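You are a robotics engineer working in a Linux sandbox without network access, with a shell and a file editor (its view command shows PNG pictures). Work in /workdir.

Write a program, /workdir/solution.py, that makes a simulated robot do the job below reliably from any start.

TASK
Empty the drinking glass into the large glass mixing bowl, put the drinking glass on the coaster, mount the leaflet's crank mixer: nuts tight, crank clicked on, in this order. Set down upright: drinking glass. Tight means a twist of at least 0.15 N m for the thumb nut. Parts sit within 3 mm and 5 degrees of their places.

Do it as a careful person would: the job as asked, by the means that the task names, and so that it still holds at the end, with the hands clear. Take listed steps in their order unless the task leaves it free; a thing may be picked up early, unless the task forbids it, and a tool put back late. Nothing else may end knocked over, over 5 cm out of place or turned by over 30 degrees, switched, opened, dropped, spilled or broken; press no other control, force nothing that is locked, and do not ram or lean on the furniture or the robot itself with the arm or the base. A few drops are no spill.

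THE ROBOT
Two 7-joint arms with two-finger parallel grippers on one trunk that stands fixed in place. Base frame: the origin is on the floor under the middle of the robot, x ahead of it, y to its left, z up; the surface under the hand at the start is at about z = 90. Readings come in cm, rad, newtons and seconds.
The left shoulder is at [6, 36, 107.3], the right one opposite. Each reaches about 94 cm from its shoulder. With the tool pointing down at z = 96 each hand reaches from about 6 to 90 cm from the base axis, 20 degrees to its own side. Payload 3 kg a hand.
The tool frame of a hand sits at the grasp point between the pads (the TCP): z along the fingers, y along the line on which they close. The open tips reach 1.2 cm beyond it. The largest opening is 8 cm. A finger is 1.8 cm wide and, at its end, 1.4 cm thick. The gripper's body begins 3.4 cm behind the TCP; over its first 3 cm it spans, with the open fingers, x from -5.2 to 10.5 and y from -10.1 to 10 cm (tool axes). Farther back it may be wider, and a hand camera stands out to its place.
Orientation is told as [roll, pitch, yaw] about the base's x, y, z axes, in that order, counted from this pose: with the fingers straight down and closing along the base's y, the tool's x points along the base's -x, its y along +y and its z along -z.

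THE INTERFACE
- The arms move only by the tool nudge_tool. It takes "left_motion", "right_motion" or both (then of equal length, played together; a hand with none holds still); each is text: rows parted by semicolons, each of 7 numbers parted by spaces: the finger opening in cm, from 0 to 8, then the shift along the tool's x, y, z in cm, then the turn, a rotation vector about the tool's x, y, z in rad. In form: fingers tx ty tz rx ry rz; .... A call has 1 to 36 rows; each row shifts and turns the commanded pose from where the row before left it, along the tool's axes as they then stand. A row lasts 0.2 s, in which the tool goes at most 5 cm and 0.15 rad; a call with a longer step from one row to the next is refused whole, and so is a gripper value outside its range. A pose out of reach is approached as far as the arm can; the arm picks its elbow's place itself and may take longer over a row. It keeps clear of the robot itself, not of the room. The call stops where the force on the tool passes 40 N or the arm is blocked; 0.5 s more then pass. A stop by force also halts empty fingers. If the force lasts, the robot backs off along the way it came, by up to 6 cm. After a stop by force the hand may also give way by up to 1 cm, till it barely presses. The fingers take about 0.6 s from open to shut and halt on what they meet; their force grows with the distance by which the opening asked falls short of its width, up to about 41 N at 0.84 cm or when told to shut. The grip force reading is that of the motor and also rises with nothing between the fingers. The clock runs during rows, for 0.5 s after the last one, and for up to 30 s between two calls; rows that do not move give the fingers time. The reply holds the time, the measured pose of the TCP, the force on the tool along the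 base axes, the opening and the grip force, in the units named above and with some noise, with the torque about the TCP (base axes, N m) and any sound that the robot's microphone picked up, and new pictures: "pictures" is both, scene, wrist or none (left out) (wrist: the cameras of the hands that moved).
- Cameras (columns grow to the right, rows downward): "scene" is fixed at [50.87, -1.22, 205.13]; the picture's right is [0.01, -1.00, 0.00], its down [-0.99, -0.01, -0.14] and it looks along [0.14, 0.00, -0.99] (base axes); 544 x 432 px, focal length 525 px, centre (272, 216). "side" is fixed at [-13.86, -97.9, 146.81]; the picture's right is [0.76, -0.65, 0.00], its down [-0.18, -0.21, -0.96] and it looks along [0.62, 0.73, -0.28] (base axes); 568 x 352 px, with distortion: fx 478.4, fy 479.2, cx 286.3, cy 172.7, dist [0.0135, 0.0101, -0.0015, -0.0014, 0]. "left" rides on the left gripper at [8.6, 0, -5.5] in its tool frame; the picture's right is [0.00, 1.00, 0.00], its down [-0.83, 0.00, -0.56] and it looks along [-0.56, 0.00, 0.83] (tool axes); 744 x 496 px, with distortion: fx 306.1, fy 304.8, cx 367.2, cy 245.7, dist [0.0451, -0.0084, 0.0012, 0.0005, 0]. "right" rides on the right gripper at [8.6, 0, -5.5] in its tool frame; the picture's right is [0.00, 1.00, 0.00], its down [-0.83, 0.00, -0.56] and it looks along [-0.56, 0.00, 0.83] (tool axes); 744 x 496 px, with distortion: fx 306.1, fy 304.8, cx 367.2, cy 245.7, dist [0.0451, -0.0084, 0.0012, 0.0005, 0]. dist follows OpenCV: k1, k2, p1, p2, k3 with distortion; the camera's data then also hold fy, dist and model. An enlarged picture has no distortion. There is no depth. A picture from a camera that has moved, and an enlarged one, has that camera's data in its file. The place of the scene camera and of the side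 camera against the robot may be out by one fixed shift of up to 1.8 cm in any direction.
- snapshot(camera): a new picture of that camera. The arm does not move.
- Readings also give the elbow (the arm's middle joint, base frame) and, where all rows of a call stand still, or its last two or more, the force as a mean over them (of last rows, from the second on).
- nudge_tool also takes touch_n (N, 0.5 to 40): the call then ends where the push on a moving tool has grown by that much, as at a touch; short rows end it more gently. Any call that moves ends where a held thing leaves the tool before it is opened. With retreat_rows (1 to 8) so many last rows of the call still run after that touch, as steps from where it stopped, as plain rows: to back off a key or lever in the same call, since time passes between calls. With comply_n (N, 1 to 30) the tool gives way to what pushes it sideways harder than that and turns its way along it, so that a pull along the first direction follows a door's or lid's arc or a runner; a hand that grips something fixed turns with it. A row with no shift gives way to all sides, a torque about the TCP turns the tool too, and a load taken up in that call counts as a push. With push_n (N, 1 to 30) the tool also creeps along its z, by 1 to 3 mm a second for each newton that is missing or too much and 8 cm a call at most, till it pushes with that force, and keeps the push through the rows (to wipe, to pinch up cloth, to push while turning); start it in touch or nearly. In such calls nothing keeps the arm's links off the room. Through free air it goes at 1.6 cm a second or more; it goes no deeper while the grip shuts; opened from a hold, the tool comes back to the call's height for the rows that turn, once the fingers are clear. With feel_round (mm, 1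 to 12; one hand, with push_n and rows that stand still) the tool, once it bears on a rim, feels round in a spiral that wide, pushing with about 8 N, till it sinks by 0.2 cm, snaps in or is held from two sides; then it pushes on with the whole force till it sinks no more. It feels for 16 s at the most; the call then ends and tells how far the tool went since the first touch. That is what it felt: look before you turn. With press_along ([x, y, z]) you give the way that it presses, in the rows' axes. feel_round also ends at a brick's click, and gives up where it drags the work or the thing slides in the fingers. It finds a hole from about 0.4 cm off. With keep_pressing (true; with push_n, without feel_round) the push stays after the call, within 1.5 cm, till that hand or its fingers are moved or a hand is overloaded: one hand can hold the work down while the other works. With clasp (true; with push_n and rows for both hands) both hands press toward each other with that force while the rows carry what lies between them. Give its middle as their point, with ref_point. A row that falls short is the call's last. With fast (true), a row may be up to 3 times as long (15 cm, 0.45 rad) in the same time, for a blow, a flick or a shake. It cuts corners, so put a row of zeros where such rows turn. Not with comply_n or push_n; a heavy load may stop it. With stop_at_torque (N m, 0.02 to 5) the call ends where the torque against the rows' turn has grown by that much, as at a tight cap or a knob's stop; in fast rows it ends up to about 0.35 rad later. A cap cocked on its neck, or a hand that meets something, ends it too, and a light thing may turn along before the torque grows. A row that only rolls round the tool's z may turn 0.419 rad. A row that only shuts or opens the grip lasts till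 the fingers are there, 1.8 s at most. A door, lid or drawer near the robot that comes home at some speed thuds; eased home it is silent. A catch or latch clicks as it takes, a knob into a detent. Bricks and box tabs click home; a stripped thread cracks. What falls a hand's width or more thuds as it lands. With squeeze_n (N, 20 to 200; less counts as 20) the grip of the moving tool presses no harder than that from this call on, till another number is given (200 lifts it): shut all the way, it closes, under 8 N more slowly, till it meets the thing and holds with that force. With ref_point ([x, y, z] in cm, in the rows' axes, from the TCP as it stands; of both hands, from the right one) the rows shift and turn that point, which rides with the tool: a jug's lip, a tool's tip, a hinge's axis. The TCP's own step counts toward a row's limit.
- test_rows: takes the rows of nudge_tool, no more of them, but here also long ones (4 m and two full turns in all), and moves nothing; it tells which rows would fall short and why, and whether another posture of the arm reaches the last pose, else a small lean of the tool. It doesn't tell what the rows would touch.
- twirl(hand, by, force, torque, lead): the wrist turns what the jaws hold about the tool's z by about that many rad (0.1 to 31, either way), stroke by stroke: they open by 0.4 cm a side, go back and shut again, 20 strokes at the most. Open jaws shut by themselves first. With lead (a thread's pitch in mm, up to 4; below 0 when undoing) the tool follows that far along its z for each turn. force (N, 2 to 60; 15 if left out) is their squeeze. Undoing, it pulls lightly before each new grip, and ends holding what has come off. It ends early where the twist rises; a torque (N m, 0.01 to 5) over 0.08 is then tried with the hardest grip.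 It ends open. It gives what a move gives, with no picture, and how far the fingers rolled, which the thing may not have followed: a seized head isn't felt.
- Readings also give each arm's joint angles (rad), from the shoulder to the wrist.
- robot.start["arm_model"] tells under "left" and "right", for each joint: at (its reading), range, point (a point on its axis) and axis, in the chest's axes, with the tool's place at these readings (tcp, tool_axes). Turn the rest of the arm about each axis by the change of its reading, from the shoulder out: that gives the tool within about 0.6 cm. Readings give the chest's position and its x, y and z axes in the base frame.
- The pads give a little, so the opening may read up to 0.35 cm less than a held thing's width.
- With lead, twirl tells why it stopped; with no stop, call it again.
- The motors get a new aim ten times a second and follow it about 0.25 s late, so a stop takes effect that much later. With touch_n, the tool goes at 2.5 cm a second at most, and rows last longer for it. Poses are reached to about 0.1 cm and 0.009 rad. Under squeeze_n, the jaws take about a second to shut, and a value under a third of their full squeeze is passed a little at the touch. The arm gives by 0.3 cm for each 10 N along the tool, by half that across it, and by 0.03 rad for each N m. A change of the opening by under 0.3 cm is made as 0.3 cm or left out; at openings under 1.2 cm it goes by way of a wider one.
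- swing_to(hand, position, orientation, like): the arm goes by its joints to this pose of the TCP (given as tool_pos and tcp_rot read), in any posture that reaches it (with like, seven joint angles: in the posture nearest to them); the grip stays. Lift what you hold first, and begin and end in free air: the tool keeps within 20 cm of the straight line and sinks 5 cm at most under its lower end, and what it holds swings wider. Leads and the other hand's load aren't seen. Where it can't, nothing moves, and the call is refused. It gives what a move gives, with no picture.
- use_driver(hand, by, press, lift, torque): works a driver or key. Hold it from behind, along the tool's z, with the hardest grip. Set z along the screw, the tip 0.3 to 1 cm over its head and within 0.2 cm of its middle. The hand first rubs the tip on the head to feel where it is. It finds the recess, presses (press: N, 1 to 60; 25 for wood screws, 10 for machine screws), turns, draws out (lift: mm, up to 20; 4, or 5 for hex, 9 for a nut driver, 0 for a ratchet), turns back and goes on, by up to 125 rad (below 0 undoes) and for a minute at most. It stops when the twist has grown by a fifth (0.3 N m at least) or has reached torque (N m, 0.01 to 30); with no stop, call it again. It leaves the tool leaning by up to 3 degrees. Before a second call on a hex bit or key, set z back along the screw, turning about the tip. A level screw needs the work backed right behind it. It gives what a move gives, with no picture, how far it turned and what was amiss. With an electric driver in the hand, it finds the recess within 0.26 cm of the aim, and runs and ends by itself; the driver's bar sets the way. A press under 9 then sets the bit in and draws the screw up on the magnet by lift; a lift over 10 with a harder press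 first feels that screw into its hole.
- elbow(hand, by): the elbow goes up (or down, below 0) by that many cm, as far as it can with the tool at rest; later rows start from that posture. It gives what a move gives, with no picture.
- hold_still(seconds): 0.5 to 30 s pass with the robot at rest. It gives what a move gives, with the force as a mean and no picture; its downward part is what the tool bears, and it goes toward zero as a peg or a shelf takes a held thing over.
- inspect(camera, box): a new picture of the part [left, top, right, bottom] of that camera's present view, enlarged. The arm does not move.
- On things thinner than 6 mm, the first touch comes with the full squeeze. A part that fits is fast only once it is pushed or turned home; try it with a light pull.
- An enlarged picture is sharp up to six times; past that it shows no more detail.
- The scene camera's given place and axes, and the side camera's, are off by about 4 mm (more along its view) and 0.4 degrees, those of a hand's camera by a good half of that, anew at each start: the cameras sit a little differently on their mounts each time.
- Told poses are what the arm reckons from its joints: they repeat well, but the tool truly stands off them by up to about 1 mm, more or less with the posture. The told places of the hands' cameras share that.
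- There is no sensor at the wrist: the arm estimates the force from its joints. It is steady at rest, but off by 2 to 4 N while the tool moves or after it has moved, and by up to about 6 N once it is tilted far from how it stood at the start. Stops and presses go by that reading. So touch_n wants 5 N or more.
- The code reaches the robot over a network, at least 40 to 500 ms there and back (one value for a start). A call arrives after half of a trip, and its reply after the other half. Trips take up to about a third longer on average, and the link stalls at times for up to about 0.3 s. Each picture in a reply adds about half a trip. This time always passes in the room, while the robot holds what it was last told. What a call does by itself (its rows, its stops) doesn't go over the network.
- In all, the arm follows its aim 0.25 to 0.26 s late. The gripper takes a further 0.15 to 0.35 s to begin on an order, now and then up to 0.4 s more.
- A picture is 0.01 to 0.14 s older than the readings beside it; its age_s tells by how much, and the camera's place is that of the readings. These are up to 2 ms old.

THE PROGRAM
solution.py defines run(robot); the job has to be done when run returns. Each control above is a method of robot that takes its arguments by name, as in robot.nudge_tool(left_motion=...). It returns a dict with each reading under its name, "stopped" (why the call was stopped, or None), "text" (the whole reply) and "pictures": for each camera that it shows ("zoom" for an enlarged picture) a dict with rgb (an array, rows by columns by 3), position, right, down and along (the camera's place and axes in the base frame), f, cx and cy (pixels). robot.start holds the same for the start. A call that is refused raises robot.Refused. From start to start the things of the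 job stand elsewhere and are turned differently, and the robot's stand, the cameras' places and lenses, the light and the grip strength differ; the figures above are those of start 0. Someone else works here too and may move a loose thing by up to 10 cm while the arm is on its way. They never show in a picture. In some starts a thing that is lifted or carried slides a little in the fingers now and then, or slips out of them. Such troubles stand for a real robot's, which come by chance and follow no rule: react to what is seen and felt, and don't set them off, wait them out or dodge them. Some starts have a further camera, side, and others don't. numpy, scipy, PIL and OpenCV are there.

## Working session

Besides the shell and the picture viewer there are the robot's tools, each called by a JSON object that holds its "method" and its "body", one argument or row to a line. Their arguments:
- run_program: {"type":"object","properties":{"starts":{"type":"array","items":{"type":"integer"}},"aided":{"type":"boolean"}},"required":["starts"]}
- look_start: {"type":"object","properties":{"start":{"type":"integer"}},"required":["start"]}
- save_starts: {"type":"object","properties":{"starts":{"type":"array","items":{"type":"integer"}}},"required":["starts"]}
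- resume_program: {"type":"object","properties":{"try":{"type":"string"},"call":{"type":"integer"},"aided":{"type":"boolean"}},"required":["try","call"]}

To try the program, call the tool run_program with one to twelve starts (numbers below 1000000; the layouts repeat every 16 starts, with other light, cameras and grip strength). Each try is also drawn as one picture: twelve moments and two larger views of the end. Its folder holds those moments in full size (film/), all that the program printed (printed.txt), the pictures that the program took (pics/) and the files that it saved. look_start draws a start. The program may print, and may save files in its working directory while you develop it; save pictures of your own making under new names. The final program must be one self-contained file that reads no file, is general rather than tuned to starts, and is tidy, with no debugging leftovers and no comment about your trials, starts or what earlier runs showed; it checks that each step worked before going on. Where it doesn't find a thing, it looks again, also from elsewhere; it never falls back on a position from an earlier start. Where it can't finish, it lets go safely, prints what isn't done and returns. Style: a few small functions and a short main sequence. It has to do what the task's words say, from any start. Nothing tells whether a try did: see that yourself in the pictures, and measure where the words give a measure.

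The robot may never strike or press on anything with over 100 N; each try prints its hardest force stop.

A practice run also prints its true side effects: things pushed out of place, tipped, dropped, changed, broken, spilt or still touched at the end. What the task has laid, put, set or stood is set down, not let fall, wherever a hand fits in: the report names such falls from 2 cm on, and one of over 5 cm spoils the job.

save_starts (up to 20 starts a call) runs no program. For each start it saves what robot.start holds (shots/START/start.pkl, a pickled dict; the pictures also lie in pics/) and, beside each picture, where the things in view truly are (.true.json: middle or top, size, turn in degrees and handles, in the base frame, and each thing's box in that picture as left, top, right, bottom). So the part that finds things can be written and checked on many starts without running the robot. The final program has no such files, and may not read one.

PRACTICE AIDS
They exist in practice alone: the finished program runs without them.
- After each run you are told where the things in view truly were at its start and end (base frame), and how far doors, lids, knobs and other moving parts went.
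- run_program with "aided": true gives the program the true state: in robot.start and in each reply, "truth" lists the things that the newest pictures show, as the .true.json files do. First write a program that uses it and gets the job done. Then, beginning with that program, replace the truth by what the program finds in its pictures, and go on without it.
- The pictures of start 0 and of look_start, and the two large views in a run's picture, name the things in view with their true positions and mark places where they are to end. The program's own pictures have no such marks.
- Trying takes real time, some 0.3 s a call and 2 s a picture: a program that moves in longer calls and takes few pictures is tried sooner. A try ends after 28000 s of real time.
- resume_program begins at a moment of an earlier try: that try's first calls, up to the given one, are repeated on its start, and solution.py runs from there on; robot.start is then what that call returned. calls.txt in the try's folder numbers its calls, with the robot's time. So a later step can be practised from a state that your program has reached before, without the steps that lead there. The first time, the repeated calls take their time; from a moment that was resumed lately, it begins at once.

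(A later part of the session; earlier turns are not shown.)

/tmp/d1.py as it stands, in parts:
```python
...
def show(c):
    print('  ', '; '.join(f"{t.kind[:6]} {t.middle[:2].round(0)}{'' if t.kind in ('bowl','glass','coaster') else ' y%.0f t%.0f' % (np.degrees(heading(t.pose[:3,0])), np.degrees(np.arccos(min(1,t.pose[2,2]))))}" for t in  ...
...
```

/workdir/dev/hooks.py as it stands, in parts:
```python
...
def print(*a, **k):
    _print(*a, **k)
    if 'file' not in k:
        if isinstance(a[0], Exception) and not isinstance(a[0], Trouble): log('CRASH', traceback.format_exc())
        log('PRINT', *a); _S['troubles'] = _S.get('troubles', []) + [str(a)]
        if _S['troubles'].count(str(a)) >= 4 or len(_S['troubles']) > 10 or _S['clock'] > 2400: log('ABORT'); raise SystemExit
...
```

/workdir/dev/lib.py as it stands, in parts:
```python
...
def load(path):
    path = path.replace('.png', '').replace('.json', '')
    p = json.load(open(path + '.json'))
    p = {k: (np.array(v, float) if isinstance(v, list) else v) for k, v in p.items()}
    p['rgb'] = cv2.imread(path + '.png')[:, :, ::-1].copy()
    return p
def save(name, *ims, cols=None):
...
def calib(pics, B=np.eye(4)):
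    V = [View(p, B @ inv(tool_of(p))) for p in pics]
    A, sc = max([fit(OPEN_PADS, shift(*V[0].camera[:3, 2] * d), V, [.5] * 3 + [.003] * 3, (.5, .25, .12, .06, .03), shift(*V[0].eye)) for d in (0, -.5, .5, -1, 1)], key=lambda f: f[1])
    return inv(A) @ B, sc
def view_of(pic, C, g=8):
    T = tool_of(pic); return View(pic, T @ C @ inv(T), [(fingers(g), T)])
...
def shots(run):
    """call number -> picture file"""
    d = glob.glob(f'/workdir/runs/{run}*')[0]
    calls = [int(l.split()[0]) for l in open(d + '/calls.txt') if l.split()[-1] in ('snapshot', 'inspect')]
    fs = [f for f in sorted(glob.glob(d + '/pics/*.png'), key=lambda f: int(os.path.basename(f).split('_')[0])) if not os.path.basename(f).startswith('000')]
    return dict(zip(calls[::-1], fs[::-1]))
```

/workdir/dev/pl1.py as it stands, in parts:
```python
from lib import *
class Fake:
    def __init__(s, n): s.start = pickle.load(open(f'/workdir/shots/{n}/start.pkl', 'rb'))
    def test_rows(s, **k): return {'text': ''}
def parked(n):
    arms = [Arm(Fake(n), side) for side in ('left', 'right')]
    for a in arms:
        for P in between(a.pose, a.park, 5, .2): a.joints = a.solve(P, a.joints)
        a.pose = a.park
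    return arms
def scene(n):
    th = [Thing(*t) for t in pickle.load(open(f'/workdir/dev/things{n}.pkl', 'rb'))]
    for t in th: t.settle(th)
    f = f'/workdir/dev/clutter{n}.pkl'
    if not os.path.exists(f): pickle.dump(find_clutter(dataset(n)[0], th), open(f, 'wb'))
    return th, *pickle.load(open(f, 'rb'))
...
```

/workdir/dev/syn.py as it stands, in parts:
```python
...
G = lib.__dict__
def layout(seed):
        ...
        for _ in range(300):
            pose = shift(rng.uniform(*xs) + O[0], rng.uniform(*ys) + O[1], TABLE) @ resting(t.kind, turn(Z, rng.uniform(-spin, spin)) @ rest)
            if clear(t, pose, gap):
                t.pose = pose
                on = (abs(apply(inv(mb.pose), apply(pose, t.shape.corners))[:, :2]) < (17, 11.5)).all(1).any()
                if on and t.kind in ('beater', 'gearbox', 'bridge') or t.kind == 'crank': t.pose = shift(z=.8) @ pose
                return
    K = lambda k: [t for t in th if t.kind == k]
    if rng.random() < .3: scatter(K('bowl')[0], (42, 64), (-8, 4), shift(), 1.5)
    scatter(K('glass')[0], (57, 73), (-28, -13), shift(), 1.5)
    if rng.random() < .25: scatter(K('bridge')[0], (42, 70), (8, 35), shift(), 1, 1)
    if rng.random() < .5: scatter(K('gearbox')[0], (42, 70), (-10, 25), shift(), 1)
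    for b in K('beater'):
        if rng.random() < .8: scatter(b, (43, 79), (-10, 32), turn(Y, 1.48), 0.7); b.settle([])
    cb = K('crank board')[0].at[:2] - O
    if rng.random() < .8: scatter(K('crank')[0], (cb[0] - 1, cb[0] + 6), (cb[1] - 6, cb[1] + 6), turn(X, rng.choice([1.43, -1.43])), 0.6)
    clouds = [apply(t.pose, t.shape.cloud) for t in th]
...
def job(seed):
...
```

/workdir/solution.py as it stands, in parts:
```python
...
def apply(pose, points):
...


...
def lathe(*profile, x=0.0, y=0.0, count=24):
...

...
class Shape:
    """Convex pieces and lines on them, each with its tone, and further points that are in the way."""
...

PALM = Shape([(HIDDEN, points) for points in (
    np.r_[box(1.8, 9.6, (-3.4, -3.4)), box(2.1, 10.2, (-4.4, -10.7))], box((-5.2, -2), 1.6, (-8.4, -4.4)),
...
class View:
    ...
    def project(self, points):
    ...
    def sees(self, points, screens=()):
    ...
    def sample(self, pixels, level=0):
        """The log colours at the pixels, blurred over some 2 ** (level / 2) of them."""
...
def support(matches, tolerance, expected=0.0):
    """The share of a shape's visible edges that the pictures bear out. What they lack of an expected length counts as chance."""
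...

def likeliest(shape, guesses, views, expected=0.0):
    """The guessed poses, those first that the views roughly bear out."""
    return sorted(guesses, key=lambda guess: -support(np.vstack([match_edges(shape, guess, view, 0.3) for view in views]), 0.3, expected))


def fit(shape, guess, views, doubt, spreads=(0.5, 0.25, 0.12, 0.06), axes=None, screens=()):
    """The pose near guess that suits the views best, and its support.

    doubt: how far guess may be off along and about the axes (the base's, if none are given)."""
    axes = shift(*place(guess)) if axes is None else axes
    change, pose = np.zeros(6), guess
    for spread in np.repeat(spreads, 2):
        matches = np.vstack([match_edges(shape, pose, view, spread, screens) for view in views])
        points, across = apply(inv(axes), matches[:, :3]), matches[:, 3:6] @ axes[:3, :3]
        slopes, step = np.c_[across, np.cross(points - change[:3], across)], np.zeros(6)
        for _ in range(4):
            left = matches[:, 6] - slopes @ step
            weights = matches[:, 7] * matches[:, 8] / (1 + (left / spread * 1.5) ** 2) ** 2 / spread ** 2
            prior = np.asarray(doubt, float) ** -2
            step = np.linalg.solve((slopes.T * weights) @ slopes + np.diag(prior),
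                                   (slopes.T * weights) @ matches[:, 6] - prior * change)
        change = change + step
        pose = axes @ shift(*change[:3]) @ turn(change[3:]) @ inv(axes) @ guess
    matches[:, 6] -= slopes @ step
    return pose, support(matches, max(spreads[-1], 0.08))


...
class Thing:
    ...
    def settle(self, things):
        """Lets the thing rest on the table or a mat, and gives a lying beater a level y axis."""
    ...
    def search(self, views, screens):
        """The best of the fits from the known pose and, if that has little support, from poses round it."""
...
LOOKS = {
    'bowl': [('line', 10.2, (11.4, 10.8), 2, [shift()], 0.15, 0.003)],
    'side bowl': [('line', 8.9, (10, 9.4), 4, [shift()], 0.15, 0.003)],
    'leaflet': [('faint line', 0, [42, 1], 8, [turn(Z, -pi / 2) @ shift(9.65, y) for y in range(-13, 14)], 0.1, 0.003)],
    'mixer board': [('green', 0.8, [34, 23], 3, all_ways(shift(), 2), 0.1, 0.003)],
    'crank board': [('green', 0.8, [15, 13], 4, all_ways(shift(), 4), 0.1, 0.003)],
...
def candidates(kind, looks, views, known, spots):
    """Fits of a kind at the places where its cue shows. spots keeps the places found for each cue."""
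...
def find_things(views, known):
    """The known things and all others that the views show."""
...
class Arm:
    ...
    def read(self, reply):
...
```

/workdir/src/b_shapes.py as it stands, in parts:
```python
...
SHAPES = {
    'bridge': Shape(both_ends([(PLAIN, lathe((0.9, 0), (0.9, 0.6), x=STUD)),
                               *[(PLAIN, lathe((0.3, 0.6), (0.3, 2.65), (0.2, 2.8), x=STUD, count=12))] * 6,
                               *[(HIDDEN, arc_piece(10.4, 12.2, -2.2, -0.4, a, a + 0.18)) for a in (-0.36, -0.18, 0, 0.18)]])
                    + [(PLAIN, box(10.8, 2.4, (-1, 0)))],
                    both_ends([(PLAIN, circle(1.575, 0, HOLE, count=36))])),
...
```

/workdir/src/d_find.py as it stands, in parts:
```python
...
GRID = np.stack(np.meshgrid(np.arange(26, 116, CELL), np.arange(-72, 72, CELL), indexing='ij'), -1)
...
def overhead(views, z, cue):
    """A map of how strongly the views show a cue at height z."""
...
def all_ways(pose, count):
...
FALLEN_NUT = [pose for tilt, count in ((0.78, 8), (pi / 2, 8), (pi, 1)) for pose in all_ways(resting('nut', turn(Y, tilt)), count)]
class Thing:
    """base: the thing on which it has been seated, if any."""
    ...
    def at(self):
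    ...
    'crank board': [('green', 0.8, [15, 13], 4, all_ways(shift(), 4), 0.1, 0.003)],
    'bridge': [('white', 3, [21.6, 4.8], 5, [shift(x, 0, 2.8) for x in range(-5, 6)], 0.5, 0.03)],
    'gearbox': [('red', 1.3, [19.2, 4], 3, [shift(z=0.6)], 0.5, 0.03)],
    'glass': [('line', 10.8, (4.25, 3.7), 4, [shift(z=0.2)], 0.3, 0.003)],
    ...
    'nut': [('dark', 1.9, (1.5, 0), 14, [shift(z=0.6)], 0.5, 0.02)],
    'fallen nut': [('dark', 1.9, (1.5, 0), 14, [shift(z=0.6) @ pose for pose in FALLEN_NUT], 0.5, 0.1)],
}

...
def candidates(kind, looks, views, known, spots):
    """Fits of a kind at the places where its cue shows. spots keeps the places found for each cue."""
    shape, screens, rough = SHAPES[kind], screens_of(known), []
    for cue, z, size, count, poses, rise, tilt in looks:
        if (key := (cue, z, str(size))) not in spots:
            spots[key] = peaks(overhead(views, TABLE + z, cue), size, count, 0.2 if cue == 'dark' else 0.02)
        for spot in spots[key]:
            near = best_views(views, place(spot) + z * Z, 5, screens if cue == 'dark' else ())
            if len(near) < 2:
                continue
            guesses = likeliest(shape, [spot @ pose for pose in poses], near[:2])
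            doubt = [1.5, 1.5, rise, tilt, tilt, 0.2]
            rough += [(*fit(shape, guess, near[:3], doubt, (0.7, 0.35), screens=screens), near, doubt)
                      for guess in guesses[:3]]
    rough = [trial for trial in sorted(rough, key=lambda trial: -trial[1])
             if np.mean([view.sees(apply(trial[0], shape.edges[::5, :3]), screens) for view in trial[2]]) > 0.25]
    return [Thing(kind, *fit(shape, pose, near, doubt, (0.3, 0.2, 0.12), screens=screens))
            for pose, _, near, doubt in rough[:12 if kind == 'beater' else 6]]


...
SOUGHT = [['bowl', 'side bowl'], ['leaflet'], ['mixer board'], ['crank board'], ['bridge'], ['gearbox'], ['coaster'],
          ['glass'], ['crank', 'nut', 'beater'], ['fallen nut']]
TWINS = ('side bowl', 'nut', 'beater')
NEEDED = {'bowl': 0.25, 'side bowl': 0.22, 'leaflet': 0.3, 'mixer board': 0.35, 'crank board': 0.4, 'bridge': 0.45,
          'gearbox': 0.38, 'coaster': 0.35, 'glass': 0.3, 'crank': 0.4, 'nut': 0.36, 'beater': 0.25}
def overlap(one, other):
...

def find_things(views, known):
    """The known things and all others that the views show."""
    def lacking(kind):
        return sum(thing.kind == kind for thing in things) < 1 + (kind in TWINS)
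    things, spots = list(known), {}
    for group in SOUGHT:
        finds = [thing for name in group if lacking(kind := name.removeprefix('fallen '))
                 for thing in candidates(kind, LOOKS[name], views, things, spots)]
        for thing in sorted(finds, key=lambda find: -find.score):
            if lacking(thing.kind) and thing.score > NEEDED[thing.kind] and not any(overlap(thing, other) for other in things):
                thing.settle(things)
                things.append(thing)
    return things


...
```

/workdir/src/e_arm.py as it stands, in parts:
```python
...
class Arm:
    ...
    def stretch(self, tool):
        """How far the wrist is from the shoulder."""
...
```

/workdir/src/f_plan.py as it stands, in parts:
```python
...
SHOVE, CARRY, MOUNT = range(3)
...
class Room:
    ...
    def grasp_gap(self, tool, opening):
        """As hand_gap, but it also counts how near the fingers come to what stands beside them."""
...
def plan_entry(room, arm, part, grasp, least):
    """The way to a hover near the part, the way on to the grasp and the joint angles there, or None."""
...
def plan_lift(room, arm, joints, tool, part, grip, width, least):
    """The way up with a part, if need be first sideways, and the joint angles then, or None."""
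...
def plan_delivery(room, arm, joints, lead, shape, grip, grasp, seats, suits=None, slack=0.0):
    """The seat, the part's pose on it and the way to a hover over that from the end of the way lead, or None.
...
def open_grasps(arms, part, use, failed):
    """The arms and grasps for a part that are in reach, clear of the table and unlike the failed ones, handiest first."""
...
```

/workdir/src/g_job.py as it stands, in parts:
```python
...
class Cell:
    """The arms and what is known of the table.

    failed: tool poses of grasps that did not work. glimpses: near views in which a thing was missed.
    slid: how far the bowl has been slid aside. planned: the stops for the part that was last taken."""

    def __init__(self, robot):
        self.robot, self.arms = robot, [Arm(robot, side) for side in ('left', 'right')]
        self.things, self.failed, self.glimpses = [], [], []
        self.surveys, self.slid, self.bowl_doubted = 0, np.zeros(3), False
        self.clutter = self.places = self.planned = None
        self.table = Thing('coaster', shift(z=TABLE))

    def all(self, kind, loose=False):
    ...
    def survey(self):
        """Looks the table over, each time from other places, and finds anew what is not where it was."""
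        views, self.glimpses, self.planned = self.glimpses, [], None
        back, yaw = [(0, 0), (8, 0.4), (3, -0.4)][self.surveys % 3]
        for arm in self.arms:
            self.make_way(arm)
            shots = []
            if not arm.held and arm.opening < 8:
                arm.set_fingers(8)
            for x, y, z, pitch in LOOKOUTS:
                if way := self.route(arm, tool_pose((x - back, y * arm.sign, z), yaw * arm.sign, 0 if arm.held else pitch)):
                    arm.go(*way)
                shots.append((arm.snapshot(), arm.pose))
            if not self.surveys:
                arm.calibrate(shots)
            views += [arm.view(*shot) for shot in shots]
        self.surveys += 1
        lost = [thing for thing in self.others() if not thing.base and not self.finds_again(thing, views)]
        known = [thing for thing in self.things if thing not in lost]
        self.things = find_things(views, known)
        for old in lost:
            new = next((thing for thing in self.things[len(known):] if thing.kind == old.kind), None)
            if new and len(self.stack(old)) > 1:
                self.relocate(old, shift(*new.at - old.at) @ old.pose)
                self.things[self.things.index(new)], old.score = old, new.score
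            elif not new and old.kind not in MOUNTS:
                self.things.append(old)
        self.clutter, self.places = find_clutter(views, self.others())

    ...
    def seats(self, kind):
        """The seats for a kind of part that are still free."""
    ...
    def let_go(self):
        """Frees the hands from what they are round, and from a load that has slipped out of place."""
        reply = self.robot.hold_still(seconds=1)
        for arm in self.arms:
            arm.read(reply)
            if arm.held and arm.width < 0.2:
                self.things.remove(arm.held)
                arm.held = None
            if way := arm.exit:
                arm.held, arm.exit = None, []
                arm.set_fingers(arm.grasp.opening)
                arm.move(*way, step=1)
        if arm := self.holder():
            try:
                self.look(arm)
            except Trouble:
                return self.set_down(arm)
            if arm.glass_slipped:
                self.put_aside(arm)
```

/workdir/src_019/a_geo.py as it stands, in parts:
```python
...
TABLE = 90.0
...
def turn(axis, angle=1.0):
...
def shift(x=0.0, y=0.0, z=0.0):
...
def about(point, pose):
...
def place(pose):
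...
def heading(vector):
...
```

```bash
cd /workdir/dev; sed -i "s/scatter(K('bowl')\[0\], (42, 64), (-8, 4), shift(), 1.5)/scatter(K('bowl')[0], (42, 64), (-8, 4), shift(), 1.5, 0)/" syn.py; cat > /tmp/d2.py <<'EOF'
import sys; sys.path.insert(0, '/workdir/dev')
from syn import *
import collections
def why(c, part, use, seats):
    room = c.room(part); ch = open_grasps(c.arms, part, use, []); st = collections.Counter()
    for arm, g in ch[:150]:
        if room.grasp_gap(part.pose @ g.pose, g.opening) < .3: st[arm.side, 'gap'] += 1; continue
        e = plan_entry(room, arm, part, g, .3)
        if not e: st[arm.side, 'entry'] += 1; continue
        l = plan_lift(room, arm, e[2], e[1][-1], part, inv(g.pose), g.width, .3)
        if not l: st[arm.side, 'lift'] += 1; continue
        st[arm.side, 'ok' if plan_delivery(room, arm, l[1], e[0] + e[1] + l[0], part.shape, inv(g.pose), g, seats) else 'deliver'] += 1
    print(len(ch), dict(st), [a.joints for a in c.arms])
if __name__ == '__main__':
    c = job(12); why(c, c.all('bridge')[0], MOUNT, c.seats('bridge')); print(c.all('bridge')[0].pose)
    c = job(76); why(c, c.all('nut', True)[0], MOUNT, c.seats('nut')); print(c.all('nut', True)[0].pose)
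EOF
OMP_NUM_THREADS=1 python /tmp/d2.py | cut -c1-420
```

```text
12 gl [no hand can get at the bridge] [no hand can get at the bridge] [no hand can get at the bridge] FAIL set the bridge on the bowl 1s
18 {('left', 'gap'): 18} [array([-0.056, -0.794, -0.151,  2.301, -0.108,  1.629, -0.168]), array([-0.533, -0.794,  0.144,  2.302,  0.103,  1.628, -0.426])]
[[ 0.98  -0.199  0.    70.453]
 [ 0.199  0.98   0.    35.694]
 [ 0.     0.     1.    93.   ]
 [ 0.     0.     0.     1.   ]]
76 gl br be be* be ge nu nu [there is no way to carry the nut on] [no hand can get at the nut] [no hand can get at the nut] [no hand can get at the nut] FAIL put the second nut on 18s
312 {('right', 'gap'): 86, ('left', 'gap'): 64} [array([-0.156, -0.786, -0.09 ,  2.302, -0.063,  1.623, -0.223]), array([-0.152, -0.786, -0.092,  2.302, -0.065,  1.623, -0.221])]
[[  1.     -0.013  -0.     34.989]
 [  0.013   1.      0.    -19.98 ]
 [  0.      0.      1.     89.55 ]
 [  0.      0.      0.      1.   ]]
```

```bash
cd /workdir/dev; cat > /tmp/d3.py <<'EOF'
import sys; sys.path.insert(0, '/workdir/dev')
from syn import *
pd = G['plan_delivery']
def pd2(room, arm, joints, lead, shape, grip, grasp, seats, suits=None, slack=0.0):
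    r = pd(room, arm, joints, lead, shape, grip, grasp, seats, suits, slack)
    if shape is SHAPES[sys.argv[2]] and (slack or r) and N[0] < 8:
        N[0] += 1
        t = r and shift(z=slack + r[0].depth) @ r[0].base.pose @ r[1] @ inv(grip)
        print(arm.side, 'slack', slack, 'use', grasp.use, 'seat', seats[0].base.kind, 'q', joints, 'lead', place(lead[-1]), r and (place(t), 'stretch %.1f' % arm.stretch(t), 'yaw %.0f' % np.degrees(heading(-t[:3, 0])), len(r[2])))
    return r
G['plan_delivery'] = pd2; N = [0]
job(int(sys.argv[1]))
EOF
OMP_NUM_THREADS=1 python /tmp/d3.py 76 nut | cut -c1-260;  OMP_NUM_THREADS=1 timeout 200 python /tmp/d3.py 0 crank | cut -c1-260
```

```text
right slack 0.0 use 2 seat bridge q [ 0.162 -0.25   0.255  2.256  0.069  1.129  0.377] lead [ 49.068 -15.979 110.23 ] (array([ 65.152,  13.17 , 106.68 ]), 'stretch 79.6', 'yaw 0', 3)
right slack 0.3 use 2 seat bridge q [ 0.171 -0.251  0.247  2.257  0.067  1.129  0.379] lead [ 49.068 -15.979 110.23 ] (array([ 65.191,  -3.23 , 106.98 ]), 'stretch 70.7', 'yaw 0', 3)
right slack 0.0 use 2 seat bridge q [ 0.314 -0.37  -0.041  2.379 -0.016  1.132 -0.952] lead [ 47.792 -24.462 110.23 ] (array([ 65.152,  13.17 , 106.68 ]), 'stretch 79.6', 'yaw 70', 3)
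right slack 0.3 use 2 seat bridge q [ 0.309 -0.372 -0.037  2.381 -0.015  1.133 -0.953] lead [ 47.792 -24.462 110.23 ] None
right slack 0.3 use 2 seat coaster q [ 0.309 -0.372 -0.037  2.381 -0.015  1.133 -0.953] lead [ 47.792 -24.462 110.23 ] None
right slack 0.3 use 2 seat coaster q [ 0.309 -0.372 -0.037  2.381 -0.015  1.133 -0.953] lead [ 47.792 -24.462 110.23 ] None
right slack 0.3 use 2 seat coaster q [ 0.309 -0.372 -0.037  2.381 -0.015  1.133 -0.953] lead [ 47.792 -24.462 110.23 ] None
right slack 0.3 use 2 seat coaster q [ 0.309 -0.372 -0.037  2.381 -0.015  1.133 -0.953] lead [ 47.792 -24.462 110.23 ] None
76 gl br be be* be ge nu nu [there is no way to carry the nut on] [no hand can get at the nut] [no hand can get at the nut] [no hand can get at the nut] FAIL put the second nut on 19s
right slack 0.0 use 2 seat gearbox q [ 0.464 -0.562 -0.058  2.537 -0.034  1.167 -3.237] lead [ 40.532 -21.425 110.23 ] (array([ 75.109,  -5.16 , 109.33 ]), 'stretch 79.1', 'yaw 90', 3)
right slack 0.0 use 1 seat coaster q [-1.668 -0.22   1.741  1.958 -0.024  1.038  1.165] lead [ 64.569 -31.134 110.614] (array([ 45.52 , -18.864,  95.717]), 'stretch 49.3', 'yaw -60', 3)
right slack 0.3 use 1 seat coaster q [-1.658 -0.236  1.724  1.958 -0.005  1.038  1.152] lead [ 64.569 -31.134 110.614] (array([ 45.52 , -18.864,  96.017]), 'stretch 49.3', 'yaw -60', 3)
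right slack 0.0 use 2 seat gearbox q [ 0.215 -0.57   0.163  2.536  0.095  1.171 -0.208] lead [ 40.532 -21.425 110.23 ] (array([ 75.109,  -5.16 , 109.33 ]), 'stretch 79.1', 'yaw 90', 3)
right slack 0.3 use 2 seat gearbox q [ 0.218 -0.572  0.16   2.538  0.094  1.172 -0.207] lead [ 40.532 -21.425 110.23 ] None
right slack 0.0 use 2 seat gearbox q [ 0.214 -0.57   0.164  2.536  0.096  1.171 -0.209] lead [ 40.532 -21.425 110.23 ] (array([ 75.109,  -5.16 , 109.33 ]), 'stretch 79.1', 'yaw 90', 3)
right slack 0.3 use 2 seat coaster q [ 0.218 -0.572  0.16   2.538  0.094  1.172 -0.207] lead [ 40.532 -21.425 110.23 ] (array([ 40.532, -21.425,  93.8  ]), 'stretch 38.2', 'yaw 30', 3)
right slack 0.0 use 2 seat gearbox q [ 0.21  -0.57   0.167  2.536  0.098  1.171 -0.211] lead [ 40.532 -21.425 110.23 ] (array([ 75.109,  -5.16 , 109.33 ]), 'stretch 79.1', 'yaw 90', 3)
0 gl br be be* be ge ge nu nu cr* cr cr cr cr cr cr cr cr [the crank does not stay in its place] cr cr cr cr cr cr cr cr cr [the crank does not stay in its place] cr cr cr cr cr cr cr cr cr [the crank does not stay in its place] FAIL click the crank on 23s
```

```bash
cd /workdir; cat > dev/off.py <<'EOF'
"""Offline views of a run's pictures."""
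from lib import *
class Run:
    def __init__(s, run):
        s.S = shots(run); s.calls = sorted(s.S); side = lambda n: 'left' if 'left' in os.path.basename(s.S[n]) else 'right'; s.side = side
        s.C = {sd: calib([load(s.S[n]) for n in s.calls[:8] if side(n) == sd])[0] for sd in ('left', 'right')}
    def view(s, n, g=8): return view_of(load(s.S[n]), s.C[s.side(n)], g)
    def survey(s, first): return [s.view(n) for n in [n for n in s.calls if n >= first][:8]]
def desc(t): return f"{t.kind}:{t.score:.2f}@{t.at.round(1)} t{np.degrees(np.arccos(np.clip(t.pose[2,2],-1,1))):.0f}"
EOF
cat > /tmp/e1.py <<'EOF'
import sys; sys.path.insert(0, '/workdir/dev')
from off import *
ims = []
for run in ('028_start41', '028_start43', '028_start48', '028_start49', '028_start51', '028_start52'):
    R = Run(run); V = R.survey(0)
    m = overhead(V, TABLE, 'busy'); band = abs(GRID[0, :, 1]) < 40
    prof = m[:, band].mean(1)
    print(run, ' '.join(f'{GRID[i,0,0]:.0f}:{prof[i]:.2f}' for i in range(0, 75, 4)))
    ims.append((m[:150] * 255).astype(np.uint8))
save('m', *ims, cols=2)
EOF
OMP_NUM_THREADS=1 python /tmp/e1.py
```

```text
028_start41 26:0.00 27:0.00 28:0.00 30:0.00 31:0.00 32:0.00 33:0.01 34:0.00 36:0.00 37:0.00 38:0.00 39:0.00 40:0.00 42:0.09 43:0.12 44:0.32 45:0.44 46:0.30 48:0.30
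028_start43 26:0.00 27:0.00 28:0.00 30:0.00 31:0.00 32:0.00 33:0.00 34:0.00 36:0.00 37:0.00 38:0.01 39:0.00 40:0.00 42:0.00 43:0.00 44:0.00 45:0.00 46:0.00 48:0.00
028_start48 26:0.10 27:0.15 28:0.32 30:0.46 31:0.00 32:0.00 33:0.00 34:0.00 36:0.00 37:0.00 38:0.00 39:0.00 40:0.00 42:0.00 43:0.00 44:0.00 45:0.00 46:0.00 48:0.00
028_start49 26:0.00 27:0.00 28:0.00 30:0.00 31:0.00 32:0.00 33:0.01 34:0.00 36:0.00 37:0.00 38:0.00 39:0.00 40:0.00 42:0.00 43:0.00 44:0.08 45:0.30 46:0.26 48:0.24
028_start51 26:0.10 27:0.13 28:0.17 30:0.52 31:0.00 32:0.00 33:0.00 34:0.00 36:0.00 37:0.00 38:0.00 39:0.00 40:0.00 42:0.00 43:0.00 44:0.00 45:0.00 46:0.00 48:0.00
028_start52 26:0.00 27:0.00 28:0.00 30:0.00 31:0.00 32:0.00 33:0.00 34:0.00 36:0.00 37:0.00 38:0.01 39:0.00 40:0.00 42:0.00 43:0.00 44:0.00 45:0.00 46:0.00 48:0.00
```

```bash
cd /workdir; cp -r src /tmp/src_028; cp solution.py /tmp/solution_028.py; python - <<'EOF'
import re
def sub(f, a, b, n=1):
    s = open(f).read(); assert s.count(a) >= 1, (f, a); assert n == 0 or s.count(a) == n, (f, a, s.count(a)); open(f, 'w').write(s.replace(a, b))
B, C, D, F, G, H = [f'src/{n}.py' for n in ('b_shapes', 'c_vis', 'd_find', 'f_plan', 'g_job', 'h_main')]
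sub(B, "PALM = Shape(", """# Points just off a nut's two ends, and whether it is brass there or black.
NUT_MARKS = lathe((0.5, -0.1), (0.8, 0.3), (1.05, 0.52), (0.55, 1.7), count=12)
BRASS = NUT_MARKS[:, 2] < 0.4

PALM = Shape(""")
sub(C, "def likeliest(", '''def miscolour(pose, view, screens):
    """The share of a nut that the view shows in the wrong colour for a pose. This tells its two ends apart."""
    points = apply(pose, NUT_MARKS)
    seen = view.sees(points, [*screens, (SHAPES['nut'], pose)])
    brass = view.sample(view.project(points[None]))[0] @ [1, 0, -1] > 0.55
    return (brass != BRASS)[seen].sum() / (seen.sum() + 4)


def likeliest(''')
sub(C, """    return pose, support(matches, max(spreads[-1], 0.08))
""", """    wrong = np.mean([miscolour(pose, view, screens) for view in views]) if shape is SHAPES['nut'] else 0
    return pose, support(matches, max(spreads[-1], 0.08)) - max(0, wrong - 0.2)
""")
EOF
cat > /tmp/e2.py <<'EOF'
import sys; sys.path.insert(0, '/workdir/dev')
from off import *
R = Run('028_start48')
V = R.survey(0); th = find_things(V, []); print(' '.join(map(desc, th)))
known = [t for t in th if t.kind not in ('nut', 'beater', 'gearbox', 'bridge', 'glass')]
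for first, near in ((401, (431, 434)), (617, (647, 650)), (655, ()), (685, ()), (712, ())):
    V = R.survey(first); t0 = time.time()
    for name in ('nut', 'fallen nut'):
        c = sorted(candidates('nut', LOOKS[name], V, known, {}), key=lambda t: -t.score)
        print(first, name, ' '.join(map(desc, c[:4])))
    if near:
        t = c[0]; t.settle(known)
        for k in (1, 2):
            p, s = t.search([R.view(n, 3.95) for n in near[:k]], []); t.pose, t.score = p, s; print('   near', desc(t))
EOF
OMP_NUM_THREADS=1 python /tmp/e2.py
```

```text
side bowl:0.73@[ 69.2 -51.4  90. ] t0 bowl:0.46@[74.9 -5.  90. ] t0 leaflet:0.47@[105.6  -3.3  90. ] t0 mixer board:0.52@[72.4 20.8 90. ] t0 crank board:0.49@[ 62.9 -28.7  90. ] t0 bridge:0.63@[68.9 26.4 93. ] t0 gearbox:0.69@[60.5 16.9 90.8] t0 coaster:0.62@[ 82.4 -35.4  90. ] t0 glass:0.59@[ 75.5 -22.   90. ] t0 nut:0.70@[ 61.2 -30.2  90.8] t0 nut:0.69@[ 59.2 -25.3  90.8] t0 crank:0.57@[ 67.5 -22.2  91.9] t82 beater:0.49@[86.4 27.1 92.7] t81 beater:0.46@[70.3  9.9 92.7] t81
401 nut nut:0.38@[59.1 63.  90.6] t0 nut:0.33@[ 66.1 -28.7  91. ] t0 nut:0.29@[59.8 56.9 90.5] t0 nut:0.28@[ 66.8 -26.8  90.6] t0
401 fallen nut nut:0.37@[ 67.2 -27.4  90.6] t49 nut:0.35@[59.6 63.5 92.1] t93 nut:0.34@[60.2 62.8 91.3] t45 nut:0.31@[ 65.7 -28.1  90.9] t44
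   near nut:0.19@[ 67.9 -28.3  90.5] t45
   near nut:0.54@[ 67.1 -28.8  90.5] t46
617 nut nut:0.36@[59.2 63.1 90.5] t0 nut:0.34@[ 66.3 -28.6  90.7] t0 nut:0.30@[ 66.8 -26.7  90.8] t0 nut:0.28@[59.9 57.1 90.4] t0
617 fallen nut nut:0.53@[ 42.5 -19.5  91.6] t180 nut:0.46@[60.1 63.3 91. ] t44 nut:0.45@[59.4 63.8 91.9] t90 nut:0.40@[ 65.7 -28.   90.9] t46
   near nut:0.55@[ 42.4 -19.6  91.6] t180
   near nut:0.62@[ 42.4 -19.6  91.5] t180
655 nut nut:0.38@[59.1 63.1 90.6] t0 nut:0.35@[ 66.3 -28.7  90.9] t0 nut:0.30@[59.9 57.1 90.5] t0 nut:0.27@[ 66.8 -26.7  90.6] t0
655 fallen nut nut:0.43@[ 42.3 -20.   90.9] t46 nut:0.38@[ 42.9 -19.7  91.1] t45 nut:0.35@[59.5 63.6 92.1] t93 nut:0.32@[60.2 62.7 91.2] t44
685 nut nut:0.34@[ 66.2 -28.6  90.7] t0 nut:0.32@[59.4 62.8 90.6] t0 nut:0.29@[59.7 56.9 90.7] t0 nut:0.28@[ 66.9 -26.7  90.6] t0
685 fallen nut nut:0.44@[ 42.5 -19.4  91.6] t180 nut:0.40@[60.1 63.6 91.7] t90 nut:0.35@[ 65.7 -27.9  90.9] t44 nut:0.34@[ 66.4 -27.8  91. ] t45
712 nut nut:0.37@[59.3 63.  90.6] t0 nut:0.35@[ 66.3 -28.6  90.6] t0 nut:0.30@[ 66.7 -26.7  90.9] t0 nut:0.27@[59.9 57.3 90.4] t0
712 fallen nut nut:0.52@[ 42.5 -19.5  91.6] t180 nut:0.46@[59.4 63.8 91.9] t90 nut:0.45@[60.  63.3 91. ] t44 nut:0.42@[ 42.5 -20.   90.8] t47
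```

```bash
cd /workdir; cat > /tmp/ed.py <<'EOF'
def sub(f, a, b, n=1):
    s = open(f).read(); assert s.count(a) >= 1, (f, a); assert n == 0 or s.count(a) == n, (f, a, s.count(a)); open(f, 'w').write(s.replace(a, b))
A, B, C, D, E, F, G, H = [f'/workdir/src/{n}.py' for n in ('a_geo', 'b_shapes', 'c_vis', 'd_find', 'e_arm', 'f_plan', 'g_job', 'h_main')]
EOF
python - <<'EOF'
exec(open('/tmp/ed.py').read())
sub(C, '''def miscolour(pose, view, screens):
    """The share of a nut that the view shows in the wrong colour for a pose. This tells its two ends apart."""
    points = apply(pose, NUT_MARKS)
    seen = view.sees(points, [*screens, (SHAPES['nut'], pose)])
    brass = view.sample(view.project(points[None]))[0] @ [1, 0, -1] > 0.55
    return (brass != BRASS)[seen].sum() / (seen.sum() + 4)
''', '''def miscolour(pose, view, screens):
    """The share of a nut that the view shows in the wrong colour for a pose."""
    points = apply(pose, NUT_MARKS)
    seen = view.sees(points, [*screens, (SHAPES['nut'], pose)])
    brass = view.sample(view.project(points[None]))[0] @ [1, 0, -1] > 0.55
    return (brass != BRASS)[seen].sum() / (seen.sum() + 4)


def by_colour(pose, score, views, screens):
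    """A nut's outline is much the same either way up, so its brass end decides. Returns the pose and support."""
    poses = pose, pose @ about(1.07 * Z, turn(X, pi))
    wrong = [np.mean([miscolour(pose, view, screens) for view in views]) for pose in poses]
    flipped = int(wrong[1] < wrong[0] - 0.2)
    return poses[flipped], score - max(0, wrong[flipped] - 0.2)
''')
sub(C, """    wrong = np.mean([miscolour(pose, view, screens) for view in views]) if shape is SHAPES['nut'] else 0
    return pose, support(matches, max(spreads[-1], 0.08)) - max(0, wrong - 0.2)
""", """    score = support(matches, max(spreads[-1], 0.08))
    return by_colour(pose, score, views, screens) if shape is SHAPES['nut'] else (pose, score)
""")
# looks on top of the bowl
sub(D, """    'bridge': [('white', 3, [21.6, 4.8], 5, [shift(x, 0, 2.8) for x in range(-5, 6)], 0.5, 0.03)],
    'gearbox': [('red', 1.3, [19.2, 4], 3, [shift(z=0.6)], 0.5, 0.03)],""",
"""    'bridge': [('white', 3, [21.6, 4.8], 5, [shift(x, 0, 2.8) for x in range(-5, 6)], 0.5, 0.03),
               ('white', 11.5, [21.6, 4.8], 3, [shift(x, 0, 11.6) for x in range(-5, 6)], 0.8, 0.08)],
    'gearbox': [('red', 1.3, [19.2, 4], 3, [shift(z=0.6)], 0.5, 0.03),
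                ('red', 13.5, [19.2, 4], 2, [shift(z=12.2), shift(z=13.5)], 0.8, 0.1)],""")
sub(D, """    'fallen nut': [('dark', 1.9, (1.5, 0), 14, [shift(z=0.6) @ pose for pose in FALLEN_NUT], 0.5, 0.1)],
""", """    'fallen nut': [('dark', 1.9, (1.5, 0), 14, [shift(z=0.4) @ pose for pose in FALLEN_NUT], 0.5, 0.15),
                   ('dark', 13.8, (1.5, 0), 6, [shift(z=12.6) @ pose for pose in (shift(), *FALLEN_NUT)], 0.5, 0.15)],
    'fallen crank': [('dark', 19, (1.5, 0), 4, all_ways(shift(-5.6, 0, 15.8), 18), 0.5, 0.1)],
""")
sub(D, """             if np.mean([view.sees(apply(trial[0], shape.edges[::5, :3]), screens) for view in trial[2]]) > 0.25]
""", """             if np.mean([view.sees(apply(trial[0], shape.edges[::5, :3]), screens) for view in trial[2]]) > 0.25
             and not any(overlap(Thing(kind, trial[0]), other) for other in known)]
""")
sub(D, "['crank', 'nut', 'beater'], ['fallen nut']]", "['crank', 'nut', 'beater'], ['fallen nut', 'fallen crank']]")
sub(D, '''def find_things(views, known):
    """The known things and all others that the views show."""
''', '''def believable(thing, things, missed):
    """Whether a find has the support that it needs, a place of its own and something to rest on."""
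    strayed = min([norm((thing.middle - old.middle)[:2]) for old in missed if old.kind == thing.kind], default=0) > 30
    if thing.score < NEEDED[thing.kind] + 0.14 * strayed or any(overlap(thing, other) for other in things):
        return False
    cloud = apply(thing.pose, thing.shape.cloud)
    return (apply(thing.pose, thing.shape.corners)[:, 2].min() < TABLE + 1.5 and not thing.hangs
            or any(cKDTree(apply(other.pose, other.shape.cloud)).query(cloud)[0].min() < 1.5 for other in things))


def find_things(views, known, missed):
    """The known things and all others that the views show. missed: things where they were last known."""
''')
sub(D, "            if lacking(thing.kind) and thing.score > NEEDED[thing.kind] and not any(overlap(thing, other) for other in things):\n", "            if lacking(thing.kind) and believable(thing, things, missed):\n")
sub(G, "        self.things = find_things(views, known)\n", "        self.missed += lost\n        self.things = find_things(views, known, self.missed)\n")
sub(G, "self.things, self.failed, self.glimpses = [], [], []", "self.things, self.missed, self.failed, self.glimpses = [], [], [], []")
sub(G, "                self.things.remove(arm.held)\n", "                self.things.remove(arm.held)\n                self.missed.append(arm.held)\n")
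sub(G, """    failed: tool poses of grasps that did not work. glimpses: near views in which a thing was missed.
    slid: how far the bowl has been slid aside. planned: the stops for the part that was last taken.""", """    missed: things where they were last known. glimpses: near views in which one was missed.
    failed: tool poses of grasps that did not work. planned: the stops for the part that was last taken.
    slid: how far the bowl has been slid aside.""")
EOF
cat > /tmp/e2.py <<'EOF'
import sys; sys.path.insert(0, '/workdir/dev')
from off import *
R = Run('028_start48')
V = R.survey(0); th = find_things(V, [], []); print(' '.join(map(desc, th)))
known = [t for t in th if t.kind not in ('nut', 'beater', 'gearbox', 'bridge', 'glass')]
for first, near in ((401, (431, 434)), (617, (647, 650)), (655, ()), (685, ()), (712, ())):
    V = R.survey(first); t0 = time.time()
    new = find_things(V, known, [t for t in th if t.kind == 'nut'])[len(known):]
    print(first, ' '.join(map(desc, new)), '%.0fs' % (time.time() - t0))
    if near:
        t = next(t for t in new if t.kind == 'nut' and t.at[2] < 95)
        for k in (1, 2):
            p, s = t.search([R.view(n, 3.95) for n in near[:k]], []); t.pose, t.score = p, s; print('   near', desc(t))
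R = Run('028_start41')
V = R.survey(0); th = find_things(V, [], []); print(' '.join(map(desc, th)))
known = [t for t in th if t.kind not in ('bridge', 'glass')]
c = [n for n in R.calls if n > 115]
for k in (0, 8, 16): print(c[k:k+8], ' '.join(map(desc, find_things([R.view(n) for n in c[k:k+8]], known, [])[len(known):])))
EOF
OMP_NUM_THREADS=1 python /tmp/e2.py
```

```text
side bowl:0.73@[ 69.2 -51.4  90. ] t0 bowl:0.46@[74.9 -5.  90. ] t0 leaflet:0.47@[105.6  -3.3  90. ] t0 mixer board:0.52@[72.4 20.8 90. ] t0 crank board:0.49@[ 62.9 -28.7  90. ] t0 bridge:0.63@[68.9 26.4 93. ] t0 gearbox:0.69@[60.5 16.9 90.8] t0 coaster:0.62@[ 82.4 -35.4  90. ] t0 glass:0.59@[ 75.5 -22.   90. ] t0 nut:0.70@[ 61.2 -30.2  90.8] t0 nut:0.69@[ 59.2 -25.3  90.8] t0 crank:0.57@[ 67.5 -22.2  91.9] t82 beater:0.49@[86.4 27.1 92.7] t81 beater:0.46@[70.3  9.9 92.7] t81
401 side bowl:0.31@[ 98.6 -47.9  90. ] t0 glass:0.49@[ 82.5 -35.5  90.6] t0 nut:0.50@[ 54.8 -26.7  92. ] t141 43s
   near nut:0.52@[ 54.7 -26.6  92. ] t142
   near nut:0.53@[ 54.7 -26.6  92. ] t144
617 glass:0.46@[ 82.4 -35.5  90.6] t0 beater:0.25@[ 74.3 -12.9 101.5] t5 nut:0.56@[ 42.5 -19.6  91.6] t178 39s
   near nut:0.55@[ 42.4 -19.6  91.6] t179
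   near nut:0.61@[ 42.4 -19.6  91.6] t179
655 side bowl:0.30@[ 98.7 -48.   90. ] t0 glass:0.47@[ 82.5 -35.6  90.6] t0 nut:0.42@[ 42.3 -20.   90.5] t46 39s
685 glass:0.51@[ 82.4 -35.4  90.6] t0 nut:0.47@[ 42.5 -19.4  91.6] t180 30s
712 glass:0.46@[ 82.4 -35.5  90.6] t0 beater:0.26@[ 74.3 -12.9 101.5] t4 nut:0.54@[ 42.5 -19.5  91.6] t179 28s
side bowl:0.78@[ 59.  -41.8  90. ] t0 bowl:0.44@[65.1  4.9 90. ] t0 side bowl:0.41@[ 88.5 -38.4  90. ] t0 leaflet:0.50@[91.9  8.  90. ] t0 mixer board:0.48@[62.8 31.  90. ] t0 crank board:0.60@[ 51.9 -19.3  90. ] t0 bridge:0.52@[59.1 36.5 93. ] t0 gearbox:0.50@[52.6 23.3 90.8] t0 coaster:0.54@[ 69.8 -28.8  90. ] t0 glass:0.65@[ 66.1 -14.5  90. ] t0 nut:0.70@[ 48.7 -15.4  90.8] t0 beater:0.58@[ 68.2  28.7 100.6] t13 crank:0.55@[ 55.1 -16.6  90.8] t0 beater:0.45@[81.4 31.  92.2] t89 nut:0.40@[ 44.  -36.3  90. ] t0
[122, 125, 128, 131, 136, 139, 142, 145] bridge:0.65@[ 65.2   5.1 101.3] t0 glass:0.47@[ 70.  -28.7  90.6] t0
[151, 155, 158, 161, 164, 169, 172, 175] bridge:0.62@[ 65.2   5.  101.3] t0 glass:0.58@[ 70.1 -28.6  90.6] t0
[178, 184, 188, 191, 194, 197, 202, 205] bridge:0.65@[ 65.2   5.  101.3] t0 glass:0.54@[ 70.1 -28.6  90.6] t0
```

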